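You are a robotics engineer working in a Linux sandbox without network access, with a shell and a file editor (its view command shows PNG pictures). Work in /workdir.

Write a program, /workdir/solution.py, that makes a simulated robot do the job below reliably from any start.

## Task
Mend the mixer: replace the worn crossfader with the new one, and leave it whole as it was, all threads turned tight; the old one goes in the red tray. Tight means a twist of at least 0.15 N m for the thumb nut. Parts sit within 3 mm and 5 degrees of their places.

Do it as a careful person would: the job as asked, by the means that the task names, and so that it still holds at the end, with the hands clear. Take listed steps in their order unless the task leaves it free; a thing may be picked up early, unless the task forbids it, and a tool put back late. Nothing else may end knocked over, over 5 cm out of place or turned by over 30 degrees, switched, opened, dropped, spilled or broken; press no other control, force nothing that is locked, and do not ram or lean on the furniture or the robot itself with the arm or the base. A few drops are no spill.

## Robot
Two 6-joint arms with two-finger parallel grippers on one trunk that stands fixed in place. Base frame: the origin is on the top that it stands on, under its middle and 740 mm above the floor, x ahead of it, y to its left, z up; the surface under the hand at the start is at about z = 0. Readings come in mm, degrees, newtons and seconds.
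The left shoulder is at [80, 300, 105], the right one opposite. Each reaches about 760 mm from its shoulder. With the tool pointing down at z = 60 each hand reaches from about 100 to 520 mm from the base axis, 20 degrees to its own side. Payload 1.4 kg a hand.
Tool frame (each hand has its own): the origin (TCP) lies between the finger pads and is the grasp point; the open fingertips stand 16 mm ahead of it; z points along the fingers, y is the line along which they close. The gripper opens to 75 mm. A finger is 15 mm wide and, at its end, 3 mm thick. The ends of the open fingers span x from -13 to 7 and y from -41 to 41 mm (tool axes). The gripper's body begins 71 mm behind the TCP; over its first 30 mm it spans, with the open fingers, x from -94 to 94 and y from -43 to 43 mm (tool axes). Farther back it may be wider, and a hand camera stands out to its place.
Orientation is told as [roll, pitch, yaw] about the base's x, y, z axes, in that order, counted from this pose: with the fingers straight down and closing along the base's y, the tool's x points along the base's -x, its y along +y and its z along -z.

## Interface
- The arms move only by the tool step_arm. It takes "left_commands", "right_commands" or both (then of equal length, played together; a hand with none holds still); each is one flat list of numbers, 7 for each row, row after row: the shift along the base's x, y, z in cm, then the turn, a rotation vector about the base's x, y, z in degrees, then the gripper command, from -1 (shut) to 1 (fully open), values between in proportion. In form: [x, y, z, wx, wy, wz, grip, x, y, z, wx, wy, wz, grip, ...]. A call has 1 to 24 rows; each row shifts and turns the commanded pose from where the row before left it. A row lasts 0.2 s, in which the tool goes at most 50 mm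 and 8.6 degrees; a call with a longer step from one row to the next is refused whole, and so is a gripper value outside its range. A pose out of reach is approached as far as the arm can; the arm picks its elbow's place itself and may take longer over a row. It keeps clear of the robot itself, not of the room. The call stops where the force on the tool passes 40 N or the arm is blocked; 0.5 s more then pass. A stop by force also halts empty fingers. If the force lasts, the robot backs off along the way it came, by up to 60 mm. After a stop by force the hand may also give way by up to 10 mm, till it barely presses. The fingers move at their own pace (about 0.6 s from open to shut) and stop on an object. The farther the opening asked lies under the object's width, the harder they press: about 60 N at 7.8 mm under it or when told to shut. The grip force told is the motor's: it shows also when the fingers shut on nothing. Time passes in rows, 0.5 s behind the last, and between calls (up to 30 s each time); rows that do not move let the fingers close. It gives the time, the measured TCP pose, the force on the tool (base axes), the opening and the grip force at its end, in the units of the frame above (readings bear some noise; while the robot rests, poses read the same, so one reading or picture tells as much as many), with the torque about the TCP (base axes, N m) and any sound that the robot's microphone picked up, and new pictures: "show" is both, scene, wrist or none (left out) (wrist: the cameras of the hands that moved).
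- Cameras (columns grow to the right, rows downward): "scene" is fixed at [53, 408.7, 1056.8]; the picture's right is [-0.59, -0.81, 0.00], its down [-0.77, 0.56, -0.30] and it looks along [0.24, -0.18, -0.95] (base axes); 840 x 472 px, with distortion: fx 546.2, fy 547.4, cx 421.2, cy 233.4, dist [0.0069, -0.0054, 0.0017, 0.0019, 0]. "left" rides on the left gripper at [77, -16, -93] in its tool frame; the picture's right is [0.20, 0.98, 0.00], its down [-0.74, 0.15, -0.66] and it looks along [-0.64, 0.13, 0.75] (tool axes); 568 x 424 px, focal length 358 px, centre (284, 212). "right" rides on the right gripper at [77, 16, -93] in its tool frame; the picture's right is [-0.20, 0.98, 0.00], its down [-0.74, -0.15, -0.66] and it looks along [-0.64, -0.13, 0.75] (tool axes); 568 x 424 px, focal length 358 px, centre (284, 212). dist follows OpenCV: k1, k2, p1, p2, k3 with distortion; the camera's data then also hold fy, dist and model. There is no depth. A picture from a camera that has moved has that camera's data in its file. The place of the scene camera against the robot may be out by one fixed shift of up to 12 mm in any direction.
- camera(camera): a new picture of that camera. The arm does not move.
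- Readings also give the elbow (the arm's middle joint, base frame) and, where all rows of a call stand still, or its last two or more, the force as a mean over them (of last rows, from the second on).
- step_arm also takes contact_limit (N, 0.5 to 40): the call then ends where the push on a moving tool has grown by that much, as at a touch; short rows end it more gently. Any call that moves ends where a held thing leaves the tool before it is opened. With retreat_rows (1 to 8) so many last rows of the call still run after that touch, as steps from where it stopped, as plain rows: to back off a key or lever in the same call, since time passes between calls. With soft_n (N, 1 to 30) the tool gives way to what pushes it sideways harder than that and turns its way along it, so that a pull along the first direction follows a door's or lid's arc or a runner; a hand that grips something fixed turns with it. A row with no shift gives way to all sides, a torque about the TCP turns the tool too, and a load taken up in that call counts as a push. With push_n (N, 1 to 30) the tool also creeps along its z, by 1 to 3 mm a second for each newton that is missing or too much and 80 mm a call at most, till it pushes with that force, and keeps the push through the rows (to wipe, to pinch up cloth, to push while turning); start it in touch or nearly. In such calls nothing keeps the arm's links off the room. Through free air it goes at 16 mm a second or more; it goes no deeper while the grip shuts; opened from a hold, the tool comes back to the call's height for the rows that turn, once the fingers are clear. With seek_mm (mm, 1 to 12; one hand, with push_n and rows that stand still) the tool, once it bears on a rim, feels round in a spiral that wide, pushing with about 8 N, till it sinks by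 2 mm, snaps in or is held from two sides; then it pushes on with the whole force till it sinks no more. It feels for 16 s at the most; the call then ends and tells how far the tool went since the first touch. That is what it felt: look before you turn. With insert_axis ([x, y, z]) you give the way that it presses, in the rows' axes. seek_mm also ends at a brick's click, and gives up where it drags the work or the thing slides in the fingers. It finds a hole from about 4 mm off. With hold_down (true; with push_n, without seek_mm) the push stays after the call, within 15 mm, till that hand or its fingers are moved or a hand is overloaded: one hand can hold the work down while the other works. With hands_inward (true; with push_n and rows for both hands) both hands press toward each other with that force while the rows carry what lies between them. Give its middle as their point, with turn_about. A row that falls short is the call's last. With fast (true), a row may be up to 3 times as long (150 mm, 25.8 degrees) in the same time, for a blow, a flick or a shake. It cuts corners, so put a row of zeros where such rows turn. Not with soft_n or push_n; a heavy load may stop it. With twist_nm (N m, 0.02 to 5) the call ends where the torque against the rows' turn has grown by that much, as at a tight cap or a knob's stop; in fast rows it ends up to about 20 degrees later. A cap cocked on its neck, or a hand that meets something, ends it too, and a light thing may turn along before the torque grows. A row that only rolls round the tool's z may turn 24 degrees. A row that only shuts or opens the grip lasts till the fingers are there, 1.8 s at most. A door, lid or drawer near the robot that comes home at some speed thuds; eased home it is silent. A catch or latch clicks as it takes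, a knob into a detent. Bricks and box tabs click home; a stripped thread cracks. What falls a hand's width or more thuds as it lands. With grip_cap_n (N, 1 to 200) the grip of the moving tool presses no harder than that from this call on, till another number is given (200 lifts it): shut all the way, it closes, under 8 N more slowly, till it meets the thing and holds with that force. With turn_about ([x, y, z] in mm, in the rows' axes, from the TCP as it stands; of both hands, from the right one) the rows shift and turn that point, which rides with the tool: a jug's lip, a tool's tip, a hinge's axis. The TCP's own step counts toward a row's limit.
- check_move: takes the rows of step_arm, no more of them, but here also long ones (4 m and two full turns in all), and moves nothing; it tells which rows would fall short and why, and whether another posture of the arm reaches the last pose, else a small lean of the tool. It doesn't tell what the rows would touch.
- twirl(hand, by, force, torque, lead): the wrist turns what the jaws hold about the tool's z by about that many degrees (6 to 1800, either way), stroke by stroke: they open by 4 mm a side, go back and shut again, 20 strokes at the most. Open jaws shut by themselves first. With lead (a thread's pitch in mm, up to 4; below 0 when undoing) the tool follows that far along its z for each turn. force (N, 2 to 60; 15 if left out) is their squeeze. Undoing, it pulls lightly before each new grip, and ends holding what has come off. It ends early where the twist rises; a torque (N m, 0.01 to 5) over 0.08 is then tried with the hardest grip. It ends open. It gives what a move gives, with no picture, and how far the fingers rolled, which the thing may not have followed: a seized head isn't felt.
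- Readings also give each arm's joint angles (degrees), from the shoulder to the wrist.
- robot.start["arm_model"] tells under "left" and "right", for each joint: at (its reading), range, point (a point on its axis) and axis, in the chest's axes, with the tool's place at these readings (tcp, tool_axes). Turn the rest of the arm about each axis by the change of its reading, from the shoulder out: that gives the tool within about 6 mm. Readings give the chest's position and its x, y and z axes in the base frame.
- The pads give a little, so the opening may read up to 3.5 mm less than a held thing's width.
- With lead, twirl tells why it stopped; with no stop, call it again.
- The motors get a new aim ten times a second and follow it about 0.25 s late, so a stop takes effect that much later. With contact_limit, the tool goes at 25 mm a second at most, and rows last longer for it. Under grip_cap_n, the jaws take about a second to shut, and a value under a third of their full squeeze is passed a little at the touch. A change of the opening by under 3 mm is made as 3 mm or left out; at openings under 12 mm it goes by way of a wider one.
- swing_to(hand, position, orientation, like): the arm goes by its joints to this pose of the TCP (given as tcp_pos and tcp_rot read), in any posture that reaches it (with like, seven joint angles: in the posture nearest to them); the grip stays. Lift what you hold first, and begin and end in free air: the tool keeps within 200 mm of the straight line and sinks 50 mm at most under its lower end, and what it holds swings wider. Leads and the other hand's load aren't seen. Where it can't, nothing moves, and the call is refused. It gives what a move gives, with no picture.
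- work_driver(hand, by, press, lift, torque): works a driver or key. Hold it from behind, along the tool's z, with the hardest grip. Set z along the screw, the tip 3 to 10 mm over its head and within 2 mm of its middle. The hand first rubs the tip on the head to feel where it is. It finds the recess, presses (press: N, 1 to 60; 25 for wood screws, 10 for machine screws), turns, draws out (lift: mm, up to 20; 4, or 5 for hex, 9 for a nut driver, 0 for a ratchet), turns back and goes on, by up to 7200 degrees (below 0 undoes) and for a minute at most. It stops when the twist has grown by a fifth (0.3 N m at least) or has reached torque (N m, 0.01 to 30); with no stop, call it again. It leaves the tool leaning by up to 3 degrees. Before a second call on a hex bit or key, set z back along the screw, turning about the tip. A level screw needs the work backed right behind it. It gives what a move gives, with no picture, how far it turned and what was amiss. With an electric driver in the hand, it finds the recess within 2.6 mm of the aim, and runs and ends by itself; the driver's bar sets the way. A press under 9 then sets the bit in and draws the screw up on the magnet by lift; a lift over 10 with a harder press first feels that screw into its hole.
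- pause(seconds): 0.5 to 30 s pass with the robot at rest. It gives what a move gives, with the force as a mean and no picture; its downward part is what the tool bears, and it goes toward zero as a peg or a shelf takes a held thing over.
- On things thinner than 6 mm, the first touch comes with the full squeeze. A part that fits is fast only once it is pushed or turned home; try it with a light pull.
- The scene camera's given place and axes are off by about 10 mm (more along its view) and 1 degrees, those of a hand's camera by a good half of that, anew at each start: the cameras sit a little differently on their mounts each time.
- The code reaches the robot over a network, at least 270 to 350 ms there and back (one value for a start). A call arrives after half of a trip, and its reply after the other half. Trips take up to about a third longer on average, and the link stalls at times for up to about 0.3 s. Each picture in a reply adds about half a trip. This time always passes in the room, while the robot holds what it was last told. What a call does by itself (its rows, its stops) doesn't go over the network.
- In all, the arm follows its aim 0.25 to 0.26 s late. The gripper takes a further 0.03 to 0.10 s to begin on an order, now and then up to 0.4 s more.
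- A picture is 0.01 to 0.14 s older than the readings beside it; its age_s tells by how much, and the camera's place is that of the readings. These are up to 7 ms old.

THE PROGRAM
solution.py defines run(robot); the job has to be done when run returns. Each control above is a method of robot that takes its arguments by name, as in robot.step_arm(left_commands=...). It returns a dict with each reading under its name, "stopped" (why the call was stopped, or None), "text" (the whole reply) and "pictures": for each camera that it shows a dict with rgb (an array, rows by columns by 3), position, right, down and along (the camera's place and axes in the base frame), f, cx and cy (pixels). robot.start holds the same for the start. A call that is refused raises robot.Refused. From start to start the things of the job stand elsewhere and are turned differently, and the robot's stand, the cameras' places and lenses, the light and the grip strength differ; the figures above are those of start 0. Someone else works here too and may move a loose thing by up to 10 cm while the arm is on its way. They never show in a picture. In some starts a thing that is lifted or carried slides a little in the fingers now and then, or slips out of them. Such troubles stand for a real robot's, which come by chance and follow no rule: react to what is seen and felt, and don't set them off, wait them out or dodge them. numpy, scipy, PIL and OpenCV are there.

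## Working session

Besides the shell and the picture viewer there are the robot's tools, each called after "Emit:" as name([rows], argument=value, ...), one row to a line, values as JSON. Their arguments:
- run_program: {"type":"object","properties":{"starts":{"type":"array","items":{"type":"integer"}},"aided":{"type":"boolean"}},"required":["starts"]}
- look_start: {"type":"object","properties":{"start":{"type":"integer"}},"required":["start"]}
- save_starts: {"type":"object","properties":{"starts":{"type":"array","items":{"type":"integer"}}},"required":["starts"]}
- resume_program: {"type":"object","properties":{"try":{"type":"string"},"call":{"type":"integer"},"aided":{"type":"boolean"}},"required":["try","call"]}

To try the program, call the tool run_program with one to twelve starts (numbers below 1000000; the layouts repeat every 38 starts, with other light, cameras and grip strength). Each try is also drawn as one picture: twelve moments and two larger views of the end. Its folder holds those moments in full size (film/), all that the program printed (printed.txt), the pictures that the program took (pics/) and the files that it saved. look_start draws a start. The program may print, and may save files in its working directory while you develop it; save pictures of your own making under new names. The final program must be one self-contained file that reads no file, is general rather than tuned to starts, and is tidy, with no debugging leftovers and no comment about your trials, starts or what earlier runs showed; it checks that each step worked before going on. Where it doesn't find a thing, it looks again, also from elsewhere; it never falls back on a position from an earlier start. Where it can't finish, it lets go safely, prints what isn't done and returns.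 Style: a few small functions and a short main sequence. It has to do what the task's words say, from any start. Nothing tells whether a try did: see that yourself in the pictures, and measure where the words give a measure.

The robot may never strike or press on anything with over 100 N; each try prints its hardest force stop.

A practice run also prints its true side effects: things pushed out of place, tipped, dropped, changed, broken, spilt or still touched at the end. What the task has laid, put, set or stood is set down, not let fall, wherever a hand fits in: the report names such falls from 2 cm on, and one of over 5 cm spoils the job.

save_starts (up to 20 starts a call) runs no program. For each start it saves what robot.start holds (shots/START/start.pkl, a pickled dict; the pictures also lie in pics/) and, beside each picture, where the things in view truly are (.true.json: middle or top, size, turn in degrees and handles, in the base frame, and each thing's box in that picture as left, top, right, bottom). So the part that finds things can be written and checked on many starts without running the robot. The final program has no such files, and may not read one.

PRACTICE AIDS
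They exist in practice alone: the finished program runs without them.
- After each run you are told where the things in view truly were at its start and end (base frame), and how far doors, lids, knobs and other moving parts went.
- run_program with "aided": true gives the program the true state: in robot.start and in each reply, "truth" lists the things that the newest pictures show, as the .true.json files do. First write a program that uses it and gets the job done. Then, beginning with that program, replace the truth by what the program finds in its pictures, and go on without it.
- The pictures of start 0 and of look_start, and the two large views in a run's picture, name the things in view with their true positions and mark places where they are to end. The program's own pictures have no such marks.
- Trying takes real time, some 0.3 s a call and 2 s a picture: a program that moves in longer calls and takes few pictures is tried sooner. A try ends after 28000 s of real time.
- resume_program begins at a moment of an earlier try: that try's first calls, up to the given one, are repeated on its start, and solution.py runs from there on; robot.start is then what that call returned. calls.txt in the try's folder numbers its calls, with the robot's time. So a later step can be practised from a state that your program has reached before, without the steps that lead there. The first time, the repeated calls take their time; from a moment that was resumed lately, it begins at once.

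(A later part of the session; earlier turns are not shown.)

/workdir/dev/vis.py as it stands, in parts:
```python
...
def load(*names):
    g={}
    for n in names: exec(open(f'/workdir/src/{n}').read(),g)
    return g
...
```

```bash
cd /workdir && cat dev/b.sh dev/arm0.py dev/model0.py dev/x0.py dev/e7.py && cat tmp/sh.py && cat dev/vis.py && tail -5 runs/011_start2/calls.txt
```

```text
cd /workdir; cat src/10* src/20* src/30* dev/arm0.py dev/model0.py dev/x0.py dev/$1.py > solution.py

MOUNTS={'left':1,'right':-1}
def mount(side):
    s=MOUNTS[side]
    al=np.array([-.643,.133*s,.754]); al/=np.linalg.norm(al); ri=np.array([.2025*s,.979,0]); ri-=al*(ri@al); ri/=np.linalg.norm(ri)
    T=np.eye(4); T[:3,:3]=np.array([ri,np.cross(al,ri),al]).T; T[:3,3]=[77.4,-16.2*s,-93.]; return T
import pickle
LOG=[]
class Arm:
    def __init__(self, robot, side):
        self.robot, self.side, self.reply, self.grip = robot, side, robot.start, 1.0
        model = pickle.load(open('/workdir/shots/0/start.pkl','rb'))['arm_model'][side] if 'arm_model' not in robot.start else robot.start["arm_model"][side]
        self.used = [k for k, axis in enumerate(model["axis"]) if any(axis)]
        self.points = np.array(model["point"])[self.used] + robot.start["chest position"]
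        self.axes = np.array(model["axis"])[self.used]
        self.axes /= norm(self.axes, axis=1, keepdims=True)
        self.rest = np.array(model["at"])[self.used]
        self.limits = np.array(model["range"])[self.used].T
        self.home = np.eye(4)
        self.home[:3, :3] = Rotation.from_matrix(np.transpose(model["tool_axes"])).as_matrix()
        self.home[:3, 3] = np.add(model["tcp"], robot.start["chest position"])
    def read(self, name): return self.reply[f"{self.side}_{name}"]
    @property
    def tool(self): return pose(*self.read("tcp_pos"), *self.read("tcp_rot")) @ DOWN
    @property
    def joints(self): return np.array(self.read("joint angles"))[self.used]
    def forward(self, joints):
        moved, points, axes = np.eye(4), [], []
        for point, axis, angle in zip(self.points, self.axes, joints - self.rest):
            points.append(apply(moved, point)); axes.append(moved[:3, :3] @ axis)
            turn = to_pose(np.r_[0, 0, 0, axis * angle])
            turn[:3, 3] = point - turn[:3, :3] @ point
            moved = moved @ turn
        tool = moved @ self.home
        return tool, np.c_[np.radians(np.cross(axes, tool[:3, 3] - points)), axes].T
    def solve(self,target,q=None):
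        q=self.joints if q is None else q
        for _ in range(60):
            T,J=self.forward(q); e=step_between(T,target)
            if norm(e)<.05: break
            W=np.array([1,1,1,4,4,4.]); A=J*W[:,None]
            q=np.clip(q+np.clip(np.linalg.solve(A.T@A+.02*np.eye(6),A.T@(e*W)),-25,25),*self.limits)
        return q,norm(e)
    def play(self,steps,tag='',quiet=False,**kw):
        while len(steps)>24: self.play(steps[:24],quiet=True); steps=steps[24:]
        rows=[[*(np.array(s[:3])/10),*s[3:6],self.grip] for s in steps]
        self.reply=L=self.robot.step_arm(**{self.side+'_commands':[float(v) for r in rows for v in r]},**kw)
        self.note(tag,quiet,steps,kw); return L
    def note(self,tag,quiet=False,steps=None,kw=None):
        L=self.reply;k=self.side
        extra=[l for l in L['text'].split('\n') if not l.startswith(('left_','right_','time','chest','pictures')) and 'joints allow' not in l]
        if not quiet: print(len(LOG),tag,L[k+'_tcp_pos'],L[k+'_tcp_rot'],'F',L[k+'_ft_force'],'T',L[k+'_torque'],'gap',L[k+'_finger_gap'],L[k+'_grasp_force'],*extra)
        LOG.append((tag,steps,kw,L))
    def by(self,step,mm=30,deg=7,n=1,extra=(),**kw):
        step=np.r_[step,np.zeros(6-len(step))]
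        n=int(max(n,np.ceil(norm(step[:3])/mm),np.ceil(norm(step[3:])/deg)))
        return self.play([step/n]*n+list(extra),**kw)
    def to(self,T,**kw): return self.by(step_between(self.tool,T),**kw)
    def travel(self,T,**kw):
        q0=self.joints; q1,e=self.solve(T); assert e<1,(e,q1)
        n=int(max(2,np.ceil(abs(q1-q0).sum()/7)))
        while True:
            path=[self.forward(q0+(q1-q0)*t)[0] for t in np.linspace(0,1,n+1)]
            st=[step_between(a,b) for a,b in zip(path,path[1:])]
            if max(norm(s[:3])/40 for s in st)<1 and max(norm(s[3:])/8 for s in st)<1: break
            n+=2
        while len(st)>24: self.play(st[:24],quiet=True); st=st[24:]
        return self.play(st,**kw)
    def wiggle(self,amp,n,hold=1):
        J=self.forward(self.joints)[1]; d=J@np.array(amp)
        lv=np.r_[0,np.repeat([(-1)**k*(1-k/n) for k in range(n)],hold),0]
        return [d*v for v in np.diff(lv)]
def save(): pickle.dump(LOG,open('log.pkl','wb'))

def cap(P,col):
    rings=[oblong(0,0,z,l,w) for z,l,w in ((0,P['cl'],P['cw']),(P['ch1'],P['cl'],P['cw']),(P['ch'],P['cl2'],P['cw2']))]
    return solid(rings,col)+face(oblong(0,0,P['ch']+.1,P['sl'],P['sw']),WHITE)
def nut(P): return peg(0,0,0,P['nh'],P['nd'],BLACK,corners=24)
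def plate(P):
    s=block(0,P['py'],58,61,P['pl'],P['pw'],SILVER)
    for k in (-1,1):
        s+=block(k*P['rx'],P['ry'],61,P['rh'],P['rw'],P['rl'],BLACK)
        s+=face(oblong(k*P['fx'],P['sy'],61.05,P['slw'],P['sll']),SLOT)
        s+=Shape(lines=[np.array([(k*P['fx']+j*P['t0'],P['ty']+i*P['tp'],61.05),(k*P['fx']+j*P['t1'],P['ty']+i*P['tp'],61.05)]) for i in range(-4,5) for j in (-1,1)])
    s+=face(oblong(0,P['xy'],61.05,P['xl'],P['xw']),SLOT)
    s+=Shape(lines=[np.array([(i*P['xp'],P['u0'],61.05),(i*P['xp'],P['u1'],61.05)]) for i in range(-4,5)])
    return s
def case(P):
    s=block(0,75,P['bz'],P['rz'],P['bl'],150,CASE,PANEL)+block(0,-75,P['bz'],58,P['bl'],150,CASE)
    for k in (-1,1):
        for i in range(4):
            y=P['ky']+i*P['kp']
            s+=solid([circle(k*P['kx'],y,61,15,12),circle(k*P['kx'],y,P['kz'],P['kd'],12)],PANEL,RED if i==3 else SILVER)
        for i in range(9):
            s+=face(oblong(k*P['lx'],P['ly']+i*P['lp'],P['rz']+.1,P['ll'],P['lw']),(30,90,40) if i<5 else (110,90,20) if i<7 else (110,25,25))
    return s
def build(P,arg):
    s=plate(P)+case(P)
    for k in(-1,1):
        s+=cap(P,BLACK).at(pose(k*36,-38,P['cz']))+nut(P).at(pose(k*85,-122,61))
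    return s+cap(P,RED).at(pose(0,-107,P['cz'],yaw=90))
P={'cl': 22.74, 'cw': 13.44, 'ch1': 16.94, 'ch': 18.12, 'cl2': 23.01, 'cw2': 9.62, 'sl': 21.33, 'sw': 2.55, 'cz': 63.0, 'nh': 15.08, 'nd': 23.37, 'py': -75.0, 'pl': 218.0, 'pw': 147.03, 'rx': 94.27, 'ry': -47.39, 'rh': 77.94, 'rw': 10.8, 'rl': 63.74, 'fx': 36.0, 'sy': -38.24, 'slw': 5.11, 'sll': 55.92, 't0': 5.5, 't1': 16.5, 'ty': -38.16, 'tp': 6.25, 'xy': -107.1, 'xl': 57.97, 'xw': 4.98, 'xp': 6.27, 'u0': -113.0, 'u1': -123.5, 'bz': 4.73, 'rz': 59.7, 'bl': 220.46, 'ky': 35.5, 'kp': 31.04, 'kx': 52.16, 'kz': 75.37, 'kd': 10.79, 'lx': 6.45, 'ly': 30.2, 'lp': 9.95, 'll': 6.59, 'lw': 5.92}
WIG=([.5,.5,-.5,1,1,1],8,1)
class X:
    def __init__(s,robot,side='left'):
        s.robot=robot; s.a=Arm(robot,side); s.side=side; s.cal=pose(); s.S=None
    def view(s):
        a=s.a
        return View(a.reply['pictures'][s.side],a.tool@inv(s.cal)@mount(s.side))
    def hand(s): return [(fingers(s.a.read('finger_gap'))+PALM,s.a.tool)]
    def calib(s):
        v=View(s.a.reply['pictures'][s.side],mount(s.side))
        s.cal,q=max((fit(v,fingers(75),pose(*d),np.array([5,5,5,.3,.3,.3]),search=30) for d in ((0,0,0),(4,0,-5),(-4,0,5))),key=lambda t:t[1]); print('cal',to_twist(s.cal).round(2),q)
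    def look(s,search=40):
        s.M,q=fit(s.view(),s.S,s.M,np.array([15,15,15,4,4,4]),s.hand(),search=search); return q
    def settle(s,T,**kw): s.a.to(T,extra=s.a.wiggle(*WIG),**kw)
    def servo(s,T,n=3,tag='servo'):
        for i in range(n):
            s.settle(s.M@T,show='wrist',quiet=True,tag=tag); q=s.look()
            e=to_twist(inv(T)@inv(s.M)@s.a.tool); print(len(LOG)-1,tag,'q',round(q,2),e.round(1))
            if norm(e[:3])<.8 and norm(e[3:])<.5: break
    def shut(s,g=-1,**kw): s.a.grip=g; s.a.by([0,0,0],**kw)
    def truth(s,*names):
        for t in s.a.reply.get('truth',[]):
            if t['name'] in names: print('   truth',t['name'],t['centre'],t['yaw'],t['tilt'])
def gap(mm): return mm/37.5-1
def mixer(caps,nuts):
    s=plate(P)+case(P)
    for k in caps: s+=cap(P,BLACK).at(pose(k*36,-38,63)) if k else cap(P,RED).at(pose(0,-107,63,yaw=90))
    for k in nuts: s+=nut(P).at(pose(k*85,-122,61))
    return s
def run(robot):
    x=X(robot); a=x.a
    x.cal=to_pose(np.array([-1.6,-3.12,-6.22,-0.31,-0.03,-0.21]))
    x.M=pose(331,72,-2,yaw=-136); a.grip=-1
    a.by([0,0,15],quiet=True)
    a.by([40,40,0],show='wrist',tag='aside')
    a.by([-10,60,0],show='wrist',tag='aside')
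    a.travel(pose(375,490,115,yaw=121)@DOWN,quiet=True)
    a.to(pose(375,490,40,0,0,yaw=121)@DOWN,tag='low',show='wrist')
    a.by([0,0,-30],mm=3,contact_limit=5,tag='touch',show='wrist'); x.truth('face plate')
    x.shut(gap(35),tag='open',show='wrist'); a.by([0,0,30],show='wrist',tag='left'); a.by([0,0,70],show='wrist',tag='left'); x.truth('face plate')
    a.grip=1
    for p in ((0,-107,150,90),(0,-107,110,90),(0,-60,130,90),(0,-107,130,180),(0,-107,95,180),(0,-107,130,0),(0,-107,95,0),(60,-80,140,135),(-60,-80,140,45)):
        a.travel(x.M@pose(*p[:3],yaw=p[3])@DOWN,show='wrist',tag='open')
    a.travel(pose(100,58,140,yaw=-90)@DOWN,show='wrist',tag='new')
    a.travel(pose(100,58,60,yaw=-90)@DOWN,show='wrist',tag='new')
    a.travel(pose(100,58,90,yaw=-20)@DOWN,show='wrist',tag='new')
    a.travel(pose(100,58,140,yaw=-60)@DOWN,tag='new')
    save()
import sys,pickle,cv2,numpy as np
# sh.py run scale cols box idx...
run=sys.argv[1]; sc=float(sys.argv[2]); cols=int(sys.argv[3]); box=eval(sys.argv[4]) or (0,0,568,424)
L=pickle.load(open(run+'/log.pkl','rb')); ims=[]
for k in sys.argv[5:]:
    e=L[int(k)]; P=e[3]['pictures']; p=P.get('left') or P.get('right')
    im=((p['rgb'][box[1]:box[3],box[0]:box[2],::-1]/255.)**.75*255).astype('u1')
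    im=cv2.resize(im,None,fx=sc,fy=sc,interpolation=cv2.INTER_CUBIC if sc>1 else cv2.INTER_AREA)
    cv2.putText(im,f'{k} {e[0]}',(4,14),0,.5,(0,255,255),1); ims.append(im)
while len(ims)%cols: ims.append(ims[0]*0)
cv2.imwrite('tmp/o.png',np.vstack([np.hstack(ims[k:k+cols]) for k in range(0,len(ims),cols)]))
import json, pickle, glob, os
import numpy as np, cv2
def load(*names):
    g={}
    for n in names: exec(open(f'/workdir/src/{n}').read(),g)
    return g
def pic(f):
    d=json.load(open(f[:-4]+'.json')); d['rgb']=cv2.imread(f)[:,:,::-1].copy(); return d
def overlay(G,view,items,s=2,box=None,gamma=.7,others=()):
    im=((view.rgb[:,:,::-1]/255).clip(0,1)**gamma*255).astype('u1')
    im=cv2.resize(im,None,fx=s,fy=s,interpolation=cv2.INTER_CUBIC)
    for k,(shape,place) in enumerate(items):
        e=G['Edges'](view,shape,place,[it for j,it in enumerate(items) if j!=k]+list(others),4)
        if not len(e.points): continue
        _,px,n=e.projected(view,np.linalg.inv(view.camera)@place)
        off,cl=e.match(view,px,n,3)
        for p,o,c in zip(px,off,cl):
            col=(0,255,0) if abs(o)<.8 and c>.3 else (0,255,255) if c>.3 else (0,0,255)
            cv2.circle(im,tuple((((p+.5)*s-.5)*16).round().astype(int)),16,col,-1,cv2.LINE_AA,4)
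    if box: im=im[box[1]*s:box[3]*s,box[0]*s:box[2]*s]
    return im
from scipy.spatial import cKDTree
def verts(sh): return np.vstack([f[0] for f in sh.faces]+list(sh.lines))
def bundle(G,build,P,obs,places,guesses,spread,reaches=(5,4,3,2.5,2.5),psig=3,fixed=(),verbose=True):
    """obs: (view,arg,key,others); build(P,arg)->Shape; places[key] pose"""
    names=[k for k in P if k not in fixed]; P0=dict(P); keys=list(places); n=len(names)
    for reach in reaches:
        N=n+6*len(keys); H=np.zeros((N,N)); g=np.zeros(N); cache={}; q=[]; rows=[]
        for view,arg,key,others in obs:
            if arg not in cache:
                sh=build(P,arg); V=verts(sh)
                dV=np.stack([(verts(build({**P,k:P[k]+.01},arg))-V)/.01 for k in names],-1)
                cache[arg]=(sh,cKDTree(V),dV)
            sh,tree,dV=cache[arg]; place=places[key]
            e=G['Edges'](view,sh,place,others,4)
            if len(e.points)<5: continue
            local=np.linalg.inv(view.camera)@place
            seen,px,nr=e.projected(view,local); off,cl=e.match(view,px,nr,reach)
            pull=nr*view.lens/seen[:,2:]; pull=np.c_[pull,-(pull*seen[:,:2]).sum(1)/seen[:,2]]@local[:3,:3]
            i0=tree.query(e.ends[:,0])[1]; i1=tree.query(e.ends[:,1])[1]
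            dP=dV[i0]*(1-e.share[:,:,None])+dV[i1]*e.share[:,:,None]
            J=np.c_[np.einsum('nc,ncp->np',pull,dP),pull,np.radians(np.cross(e.points,pull))]
            idx=np.r_[np.arange(n),n+6*keys.index(key)+np.arange(6)]
            rows.append((J,idx,off,cl)); q.append(np.mean(cl*np.exp(-.5*(off/.9)**2)))
        x=np.zeros(N)
        for scale in (reach/2,reach/3,reach/4):
            H=np.zeros((N,N)); g=np.zeros(N)
            for J,idx,off,cl in rows:
                w=.5*cl/(1+((off-J@x[idx])/scale)**2)**2
                H[np.ix_(idx,idx)]+=(J.T*w)@J; g[idx]+=(J.T*w)@off
            for i,k in enumerate(names): H[i,i]+=1/psig**2; g[i]-=(P[k]-P0[k])/psig**2
            for j,k in enumerate(keys):
                d=G['to_twist'](np.linalg.inv(guesses[k])@places[k]); ii=n+6*j+np.arange(6)
                H[ii,ii]+=1/np.square(spread); g[ii]-=d/np.square(spread)
            x=np.linalg.solve(H,g)
        for i,k in enumerate(names): P[k]+=x[i]
        for j,k in enumerate(keys): places[k]=places[k]@G['to_pose'](x[n+6*j:n+6*j+6])
        if verbose: print('reach',reach,'quality',np.mean(q).round(3))
    sd=np.sqrt(np.diag(np.linalg.inv(H)))[:n]
    if verbose: print(', '.join(f'{k}={P[k]:.2f}({s:.2f})' for k,s in zip(names,sd)))
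    return P
def mount(side):
    s=1 if side=='left' else -1
    al=np.array([-.643,.133*s,.754]); al/=np.linalg.norm(al); ri=np.array([.2025*s,.979,0]); ri-=al*(ri@al); ri/=np.linalg.norm(ri)
    T=np.eye(4); T[:3,:3]=np.array([ri,np.cross(al,ri),al]).T; T[:3,3]=[77.4,-16.2*s,-93.]; return T
243 845.9 s step_arm
244 850.1 s step_arm
245 852.4 s step_arm
246 855.9 s step_arm
247 859.1 s step_arm
```

```bash
cd /workdir && python3 tmp/sh.py runs/011_start2 1 3 "()" 11 12 13 14 15 17 18 20 21
```

```text
(no output)
```

View /workdir/tmp/o.png

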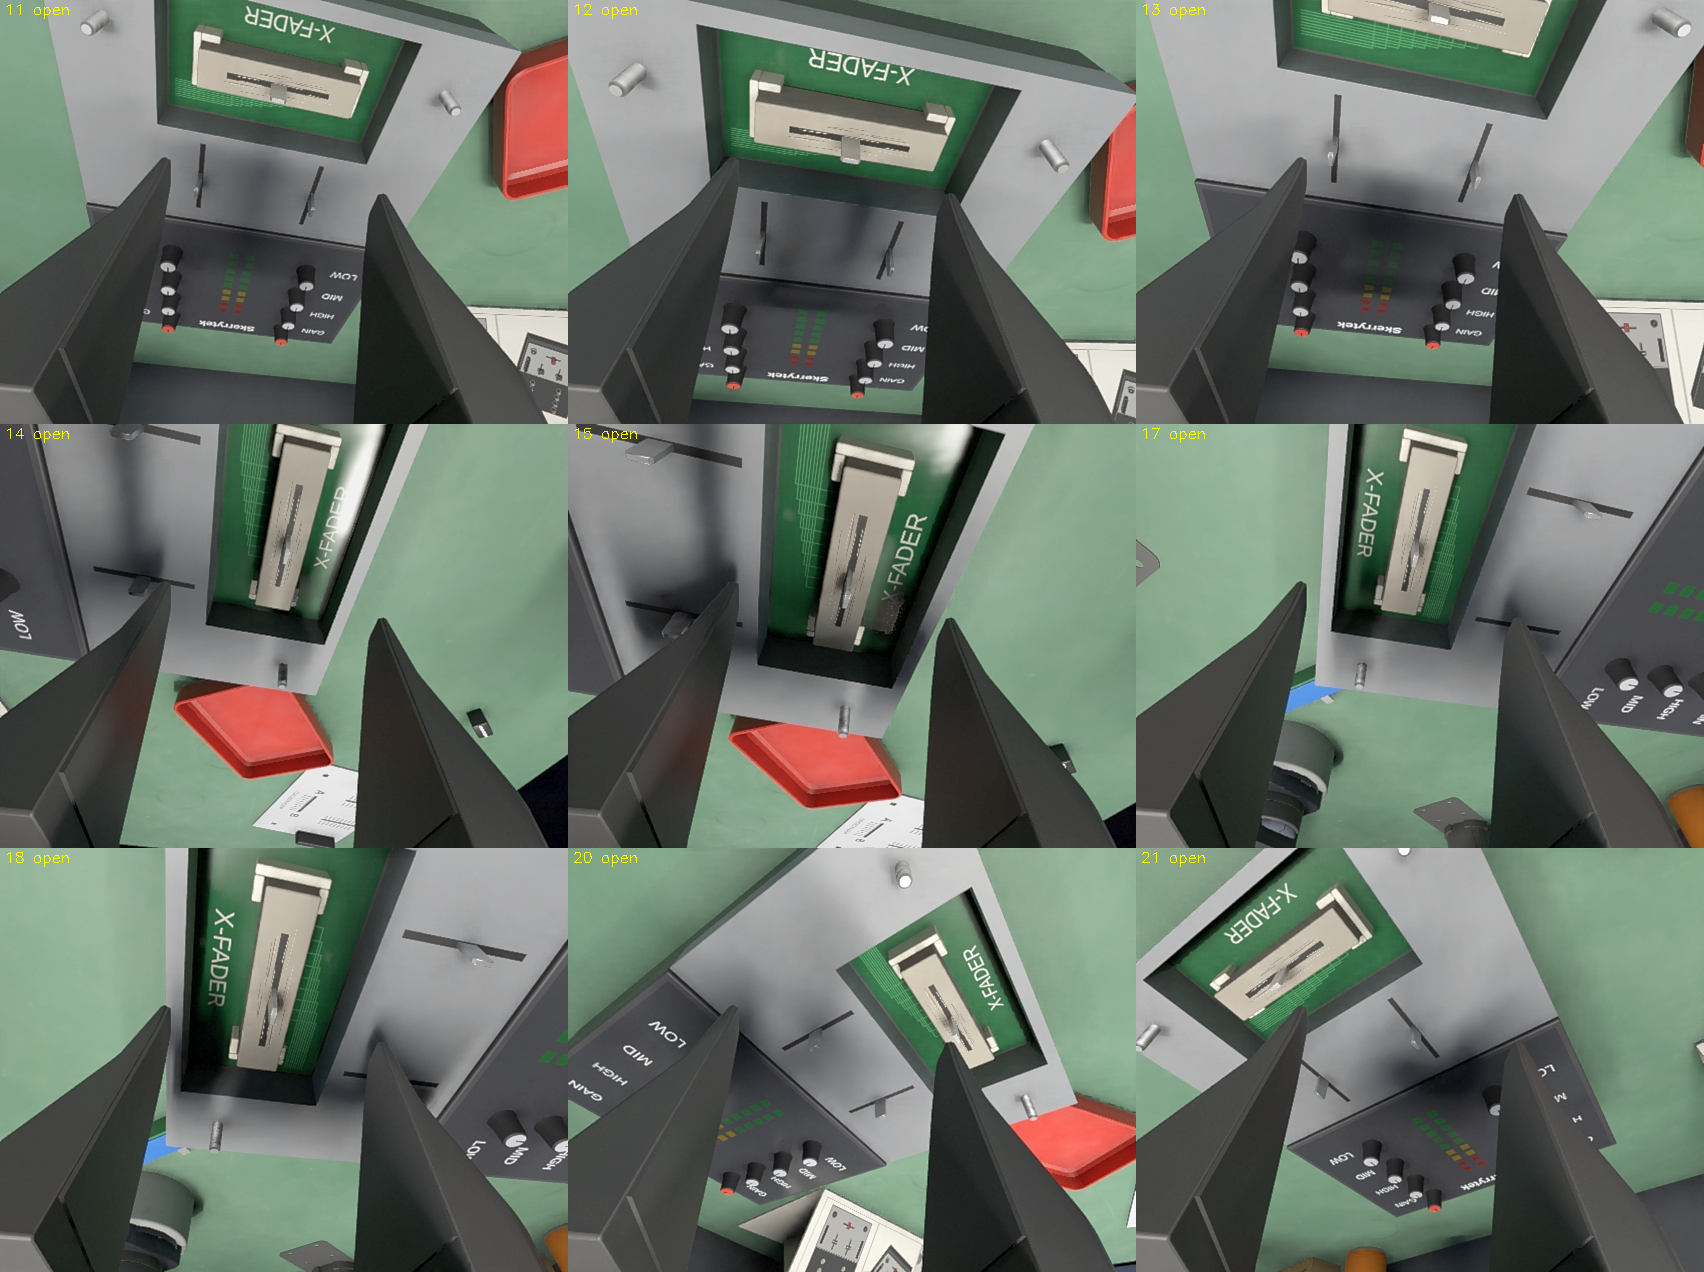

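```bash
cd /workdir && python3 tmp/sh.py runs/011_start2 2.6 2 "(60,0,400,330)" 12 15 18 21; cp tmp/o.png tmp/o1.png; python3 tmp/sh.py runs/011_start2 1 3 "()" 22 23 24 1 2 5 7 8 9
```

```text
(no output)
```

View /workdir/tmp/o1.png

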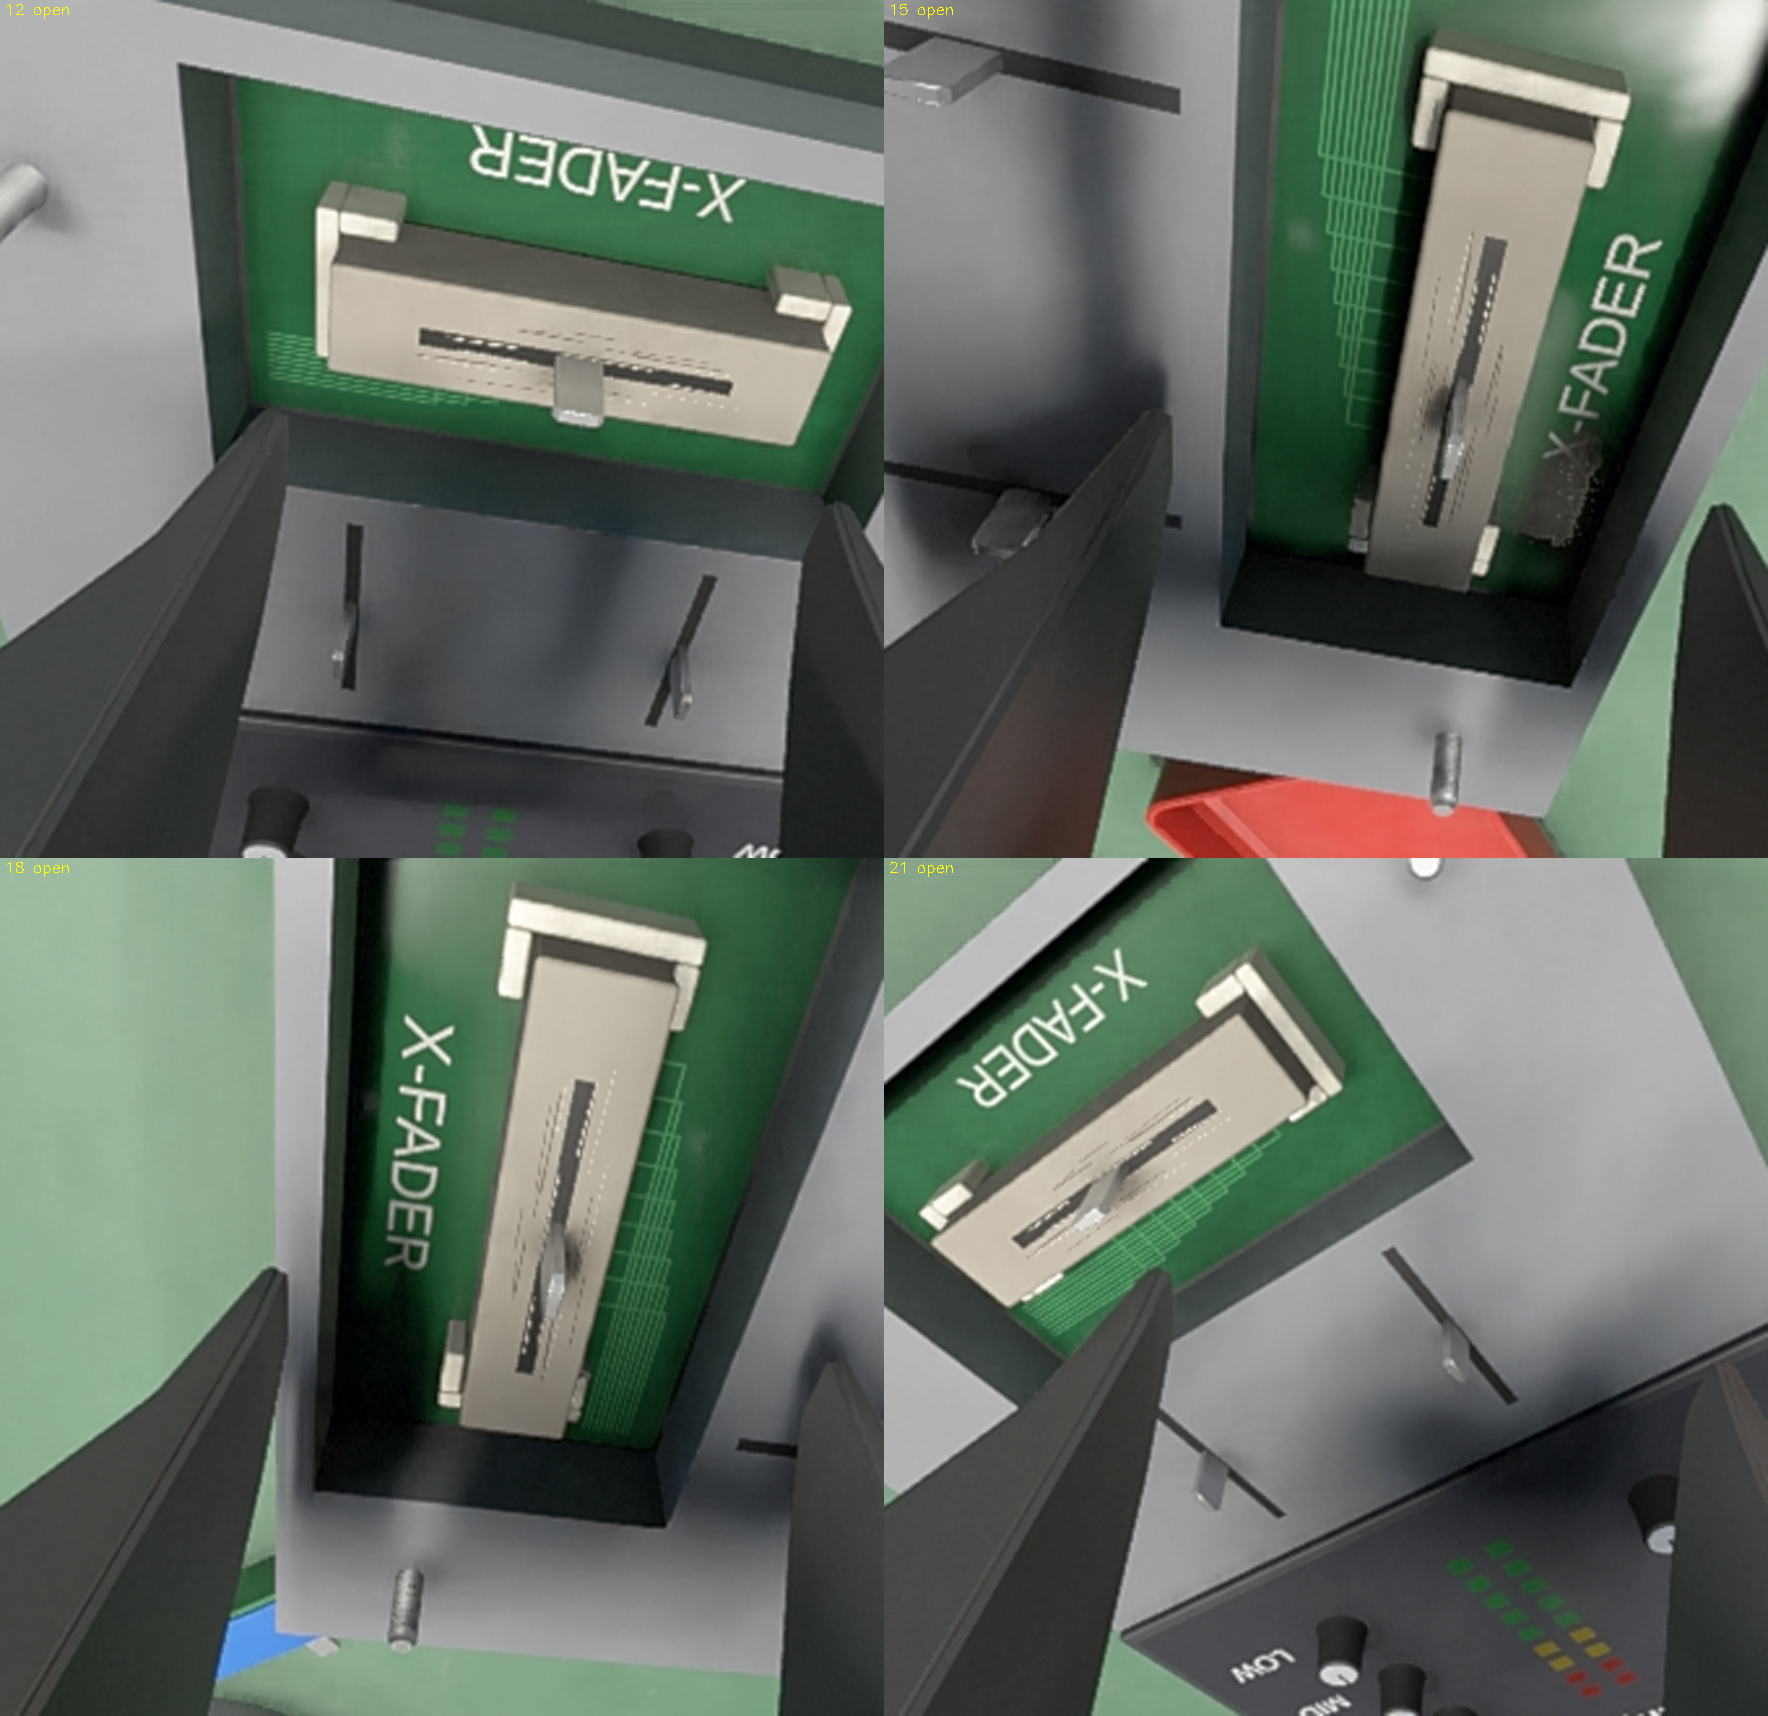

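View /workdir/tmp/o.png

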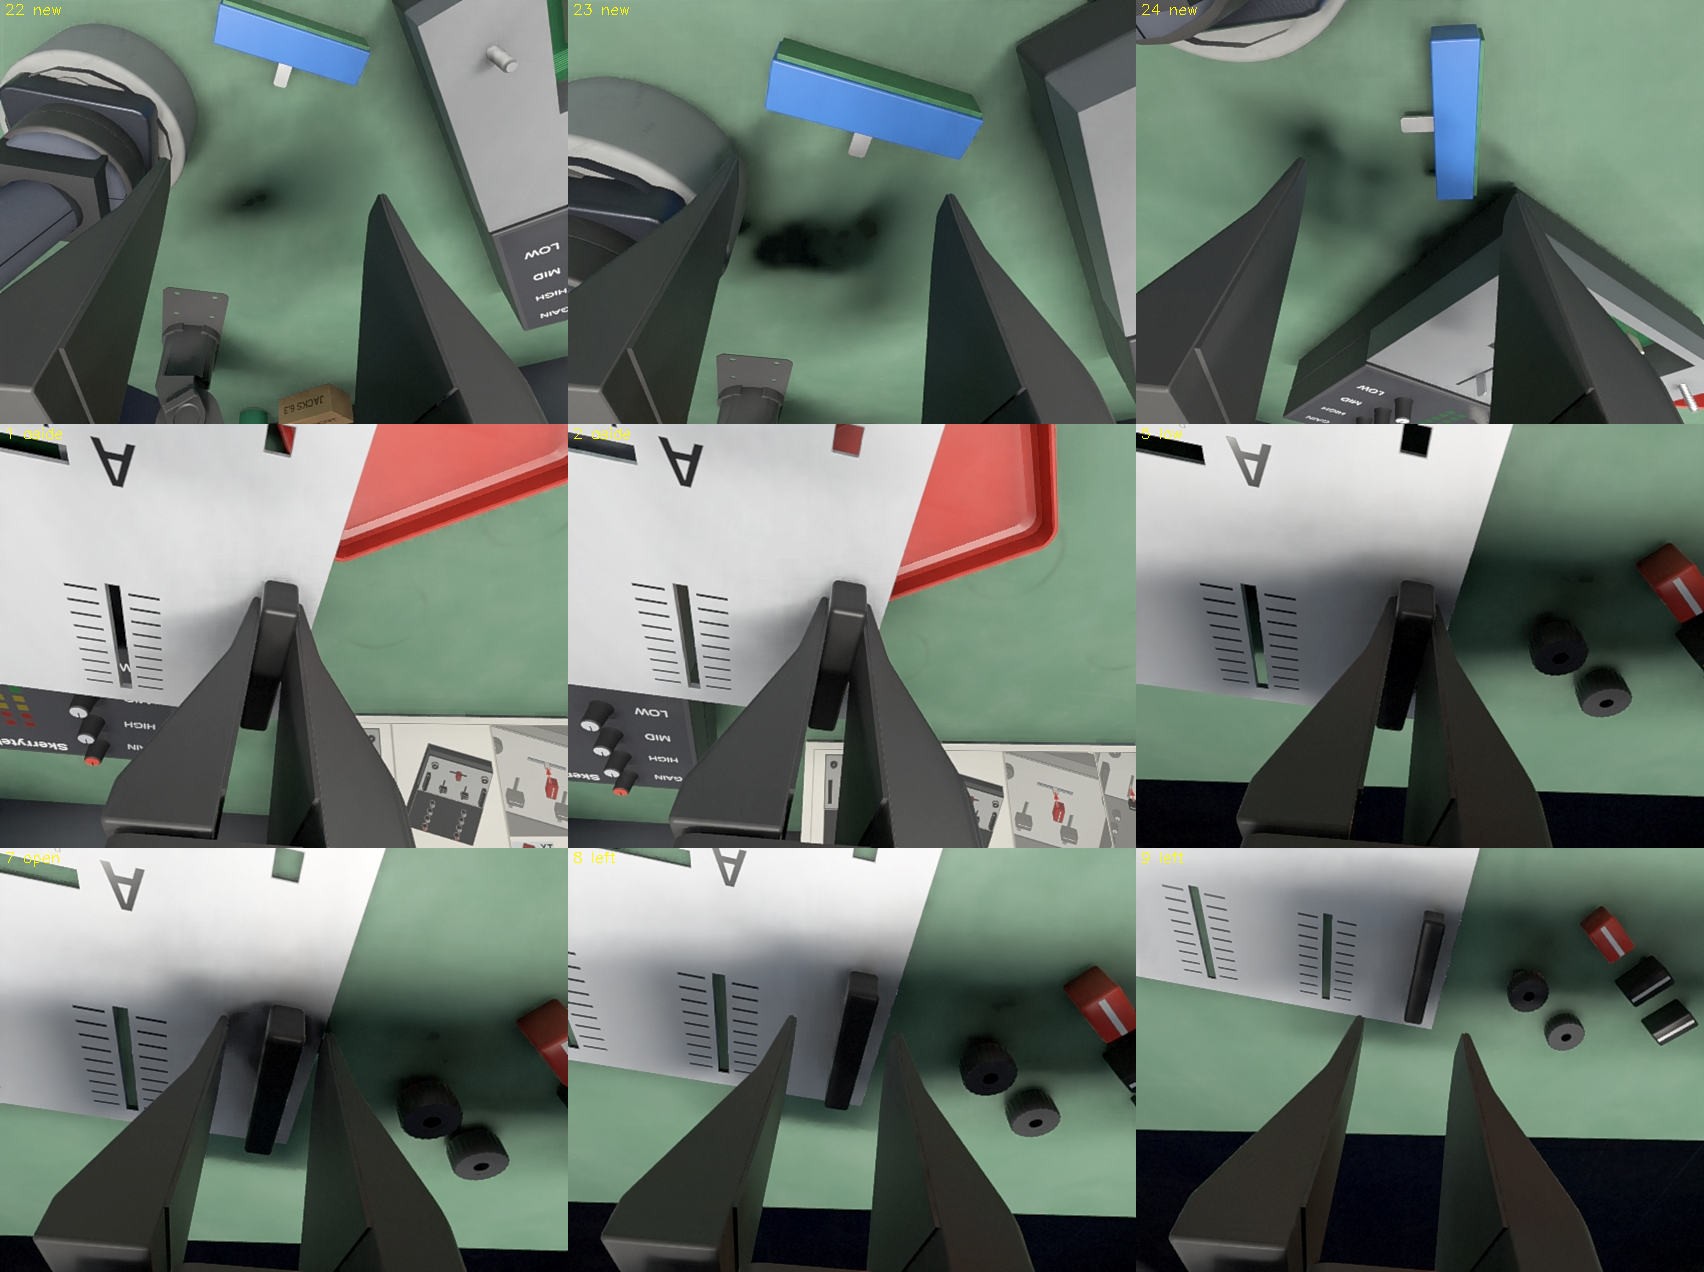

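```bash
cd /workdir && cat tmp/mix.py; cat dev/kin.py | head -40; python3 - <<'E'
import pickle
L=pickle.load(open('runs/011_start2/log.pkl','rb'))
for t in L[12][3]['truth']: print(t)
for t in L[22][3]['truth']: print(t)
E
```

```text
import sys; sys.path.insert(0,'dev')
from vis import *
G=load('10_geometry.py','20_shapes.py','30_vision.py'); globals().update(G)
def cap(P,col):
    rings=[oblong(0,0,z,l,w) for z,l,w in ((0,P['cl'],P['cw']),(P['ch1'],P['cl'],P['cw']),(P['ch'],P['cl2'],P['cw2']))]
    return solid(rings,col)+face(oblong(0,0,P['ch']+.1,P['sl'],P['sw']),WHITE)
def nut(P): return peg(0,0,0,P['nh'],P['nd'],BLACK,corners=24)
def plate(P):
    s=block(0,P['py'],58,61,P['pl'],P['pw'],SILVER)
    for k in (-1,1):
        s+=block(k*P['rx'],P['ry'],61,P['rh'],P['rw'],P['rl'],BLACK)
        s+=face(oblong(k*P['fx'],P['sy'],61.05,P['slw'],P['sll']),SLOT)
        s+=Shape(lines=[np.array([(k*P['fx']+j*P['t0'],P['ty']+i*P['tp'],61.05),(k*P['fx']+j*P['t1'],P['ty']+i*P['tp'],61.05)]) for i in range(-4,5) for j in (-1,1)])
    s+=face(oblong(0,P['xy'],61.05,P['xl'],P['xw']),SLOT)
    s+=Shape(lines=[np.array([(i*P['xp'],P['u0'],61.05),(i*P['xp'],P['u1'],61.05)]) for i in range(-4,5)])
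    return s
def case(P):
    s=block(0,75,P['bz'],P['rz'],P['bl'],150,CASE,PANEL)+block(0,-75,P['bz'],58,P['bl'],150,CASE)
    for k in (-1,1):
        for i in range(4):
            y=P['ky']+i*P['kp']
            s+=solid([circle(k*P['kx'],y,61,15,12),circle(k*P['kx'],y,P['kz'],P['kd'],12)],PANEL,RED if i==3 else SILVER)
        for i in range(9):
            s+=face(oblong(k*P['lx'],P['ly']+i*P['lp'],P['rz']+.1,P['ll'],P['lw']),(30,90,40) if i<5 else (110,90,20) if i<7 else (110,25,25))
    return s
def build(P,arg):
    s=plate(P)+case(P)
    for k in(-1,1):
        s+=cap(P,BLACK).at(pose(k*36,-38,P['cz']))+nut(P).at(pose(k*85,-122,61))
    return s+cap(P,RED).at(pose(0,-107,P['cz'],yaw=90))
P=dict(cl=24,cw=14,ch1=13,ch=18,cl2=23,cw2=9,sl=22,sw=2.4,cz=63,nh=16,nd=24,py=-75,pl=218,pw=147,rx=95,ry=-48,rh=79,rw=10,rl=64,fx=36,sy=-38,slw=5.4,sll=56,t0=5.5,t1=16.5,ty=-38,tp=6.25,xy=-107,xl=58,xw=5.4,xp=6.25,u0=-113,u1=-123.5,bz=0,rz=61,bl=220,ky=35,kp=31,kx=52,kz=76,kd=11,lx=6.5,ly=30,lp=10,ll=6.5,lw=6)
def entries(run):
    for e in pickle.load(open(run+'/log.pkl','rb')):
        L=e[3]
        if 'left' in L.get('pictures',{}): yield e[0],L
if __name__=='__main__':
    fp=pickle.load(open('tmp/fing.pkl','rb'))[1]
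    obs=[];places={};guesses={};info=[]
    sp=np.array([15,15,15,4,4,4])
    for run,k in(('runs/004_start0','0'),('runs/005_start2','2')):
        for tag,L in entries(run):
            if not (tag.startswith('over') and tag not in('over','over2') or tag=='view'): continue
            m=[t for t in L['truth'] if t['name']=='scratch mixer'][0]
            M=pose(*m['centre'][:2],0,yaw=m['yaw'])
            tool=camera_pose(L['pictures']['left'])@inv(mount('left'))
            v=View(L['pictures']['left'],tool@inv(fp[k])@mount('left'))
            oth=[(fingers(75)+PALM,tool)]
            import time; t=time.time()
            pl,q=fit(v,build(P,0),M,sp,oth,search=50)
            true_tool=M@inv(pl)@tool
            print(tag,round(q,2),round(time.time()-t,2),'err',step_between(tool,true_tool).round(1),L['left_joint angles'])
            key=len(obs); obs.append((v,0,key,oth)); places[key]=pl; guesses[key]=M
    for k in range(2): P=bundle(G,build,P,obs,places,guesses,sp,reaches=(4,3,2.5),psig=1.5,fixed=('pl','py','fx','t0','t1','u0','u1','cz'))
    pickle.dump(P,open('tmp/mix.pkl','wb'))
    cv2.imwrite('tmp/o.png',np.hstack([overlay(G,obs[k][0],[(build(P,0),places[k])],2,others=obs[k][3],box=(60,0,568,400)) for k in (1,6)]))
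import numpy as np, pickle, json
from scipy.spatial.transform import Rotation as Rot
def truth(i):
    th={}
    for c in ['scene','left','right']:
        for t in json.load(open(f'/workdir/shots/{i}/pics/000_{c}.true.json'))['things']:
            th.setdefault(t['name'],t)
    return th
def start(i): return pickle.load(open(f'/workdir/shots/{i}/start.pkl','rb'))
def fk(model,q):
    R=np.eye(3); t=np.zeros(3); J=[]
    for at,pt,ax,qi in zip(model['at'],model['point'],model['axis'],q):
        ax=np.array(ax); pt=np.array(pt)
        if not ax.any(): J.append((np.zeros(3),np.zeros(3))); continue
        ax=ax/np.linalg.norm(ax)
        J.append((R@pt+t+[0,0,105],R@ax))
        Ri=Rot.from_rotvec(ax*np.radians(qi-at)).as_matrix()
        t=t+R@(pt-Ri@pt); R=R@Ri
    return R@np.array(model['tcp'])+t+[0,0,105], R@np.array(model['tool_axes']).T, J
def ik(model,p,Rt,q0=None):
    q=np.array(model['at'] if q0 is None else q0,float); lo,hi=np.array(model['range']).T
    for it in range(100):
        pp,R,J=fk(model,q)
        e=np.r_[p-pp,Rot.from_matrix(Rt@R.T).as_rotvec()*200]
        if np.linalg.norm(e)<.05: break
        A=np.array([np.r_[np.cross(a,pp-o),a*200] for o,a in J]).T
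        dq=np.linalg.solve(A.T@A+np.eye(7)*50,A.T@e)
        q=np.clip(q+np.clip(np.degrees(dq),-20,20),lo,hi)
    return q,np.linalg.norm(e)
{'name': 'scratch mixer', 'centre': [330.0, 68.0, 38.0], 'size': [220.0, 300.0, 76.0], 'yaw': -135.0, 'tilt': 0, 'foot_top_z': [0.0, 76.0]}
{'name': 'face plate', 'centre': [450.0, 538.0, 11.0], 'size': [218.0, 147.0, 21.0], 'yaw': 33.0, 'tilt': 0, 'foot_top_z': [0.0, 21.0]}
{'name': 'new crossfader', 'centre': [100.0, 58.0, 10.0], 'size': [84.0, 20.0, 38.0], 'yaw': -4.0, 'tilt': 90, 'foot_top_z': [0.0, 20.0]}
{'name': 'thumb nut', 'centre': [260.0, 476.0, 8.0], 'size': [24.0, 24.0, 16.0], 'yaw': 6.0, 'tilt': 0, 'foot_top_z': [0.0, 16.0]}
{'name': 'black fader cap', 'centre': [219.0, 425.0, 9.0], 'size': [24.0, 14.0, 18.0], 'yaw': -89.0, 'tilt': 0, 'foot_top_z': [0.0, 18.0]}
{'name': 'thumb nut', 'centre': [302.0, 475.0, 8.0], 'size': [24.0, 24.0, 16.0], 'yaw': 113.0, 'tilt': 0, 'foot_top_z': [0.0, 16.0]}
{'name': 'black fader cap', 'centre': [259.0, 423.0, 9.0], 'size': [24.0, 14.0, 18.0], 'yaw': -88.0, 'tilt': 0, 'foot_top_z': [0.0, 18.0]}
{'name': 'red fader cap', 'centre': [300.0, 424.0, 9.0], 'size': [14.0, 24.0, 18.0], 'yaw': -89.0, 'tilt': 0, 'foot_top_z': [0.0, 18.0]}
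{'name': 'worn crossfader', 'centre': [255.0, 144.0, 54.0], 'size': [84.0, 20.0, 38.0], 'yaw': -135.0, 'tilt': 0, 'foot_top_z': [35.0, 73.0]}
{'name': 'scrap tray', 'top': [402.0, 316.0, 4.0], 'size': [144.0, 104.0], 'yaw': -101.0}
{'name': 'cable tie tub', 'centre': [354.0, -382.0, 56.0], 'size': [64.0, 64.0, 112.0], 'yaw': -135.0, 'tilt': 0, 'foot_top_z': [0.0, 112.0]}
{'name': 'red tray', 'centre': [402.0, 316.0, 13.0], 'size': [150.0, 110.0, 25.0], 'yaw': -101.0, 'tilt': 0, 'foot_top_z': [0.0, 25.0]}
{'name': 'contact cleaner tin', 'centre': [177.0, -544.0, 70.0], 'size': [48.0, 48.0, 140.0], 'yaw': -135.0, 'tilt': 0, 'foot_top_z': [0.0, 140.0]}
{'name': 'scratch mixer', 'centre': [330.0, 68.0, 38.0], 'size': [220.0, 300.0, 76.0], 'yaw': -135.0, 'tilt': 0, 'foot_top_z': [0.0, 76.0]}
{'name': 'face plate', 'centre': [450.0, 538.0, 11.0], 'size': [218.0, 147.0, 21.0], 'yaw': 33.0, 'tilt': 0, 'foot_top_z': [0.0, 21.0]}
{'name': 'new crossfader', 'centre': [100.0, 58.0, 10.0], 'size': [84.0, 20.0, 38.0], 'yaw': -4.0, 'tilt': 90, 'foot_top_z': [0.0, 20.0]}
{'name': 'thumb nut', 'centre': [260.0, 476.0, 8.0], 'size': [24.0, 24.0, 16.0], 'yaw': 6.0, 'tilt': 0, 'foot_top_z': [0.0, 16.0]}
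{'name': 'black fader cap', 'centre': [219.0, 425.0, 9.0], 'size': [24.0, 14.0, 18.0], 'yaw': -89.0, 'tilt': 0, 'foot_top_z': [0.0, 18.0]}
{'name': 'thumb nut', 'centre': [302.0, 475.0, 8.0], 'size': [24.0, 24.0, 16.0], 'yaw': 113.0, 'tilt': 0, 'foot_top_z': [0.0, 16.0]}
{'name': 'black fader cap', 'centre': [259.0, 423.0, 9.0], 'size': [24.0, 14.0, 18.0], 'yaw': -88.0, 'tilt': 0, 'foot_top_z': [0.0, 18.0]}
{'name': 'red fader cap', 'centre': [300.0, 424.0, 9.0], 'size': [14.0, 24.0, 18.0], 'yaw': -89.0, 'tilt': 0, 'foot_top_z': [0.0, 18.0]}
{'name': 'worn crossfader', 'centre': [255.0, 144.0, 54.0], 'size': [84.0, 20.0, 38.0], 'yaw': -135.0, 'tilt': 0, 'foot_top_z': [35.0, 73.0]}
{'name': 'scrap tray', 'top': [402.0, 316.0, 4.0], 'size': [144.0, 104.0], 'yaw': -101.0}
{'name': 'cable tie tub', 'centre': [354.0, -382.0, 56.0], 'size': [64.0, 64.0, 112.0], 'yaw': -135.0, 'tilt': 0, 'foot_top_z': [0.0, 112.0]}
{'name': 'jack packet', 'centre': [262.0, -460.0, 20.0], 'size': [100.0, 60.0, 40.0], 'yaw': -128.0, 'tilt': 0, 'foot_top_z': [0.0, 40.0]}
{'name': 'contact cleaner tin', 'centre': [177.0, -544.0, 70.0], 'size': [48.0, 48.0, 140.0], 'yaw': -135.0, 'tilt': 0, 'foot_top_z': [0.0, 140.0]}
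{'name': 'red tray', 'centre': [402.0, 316.0, 13.0], 'size': [150.0, 110.0, 25.0], 'yaw': -101.0, 'tilt': 0, 'foot_top_z': [0.0, 25.0]}
```

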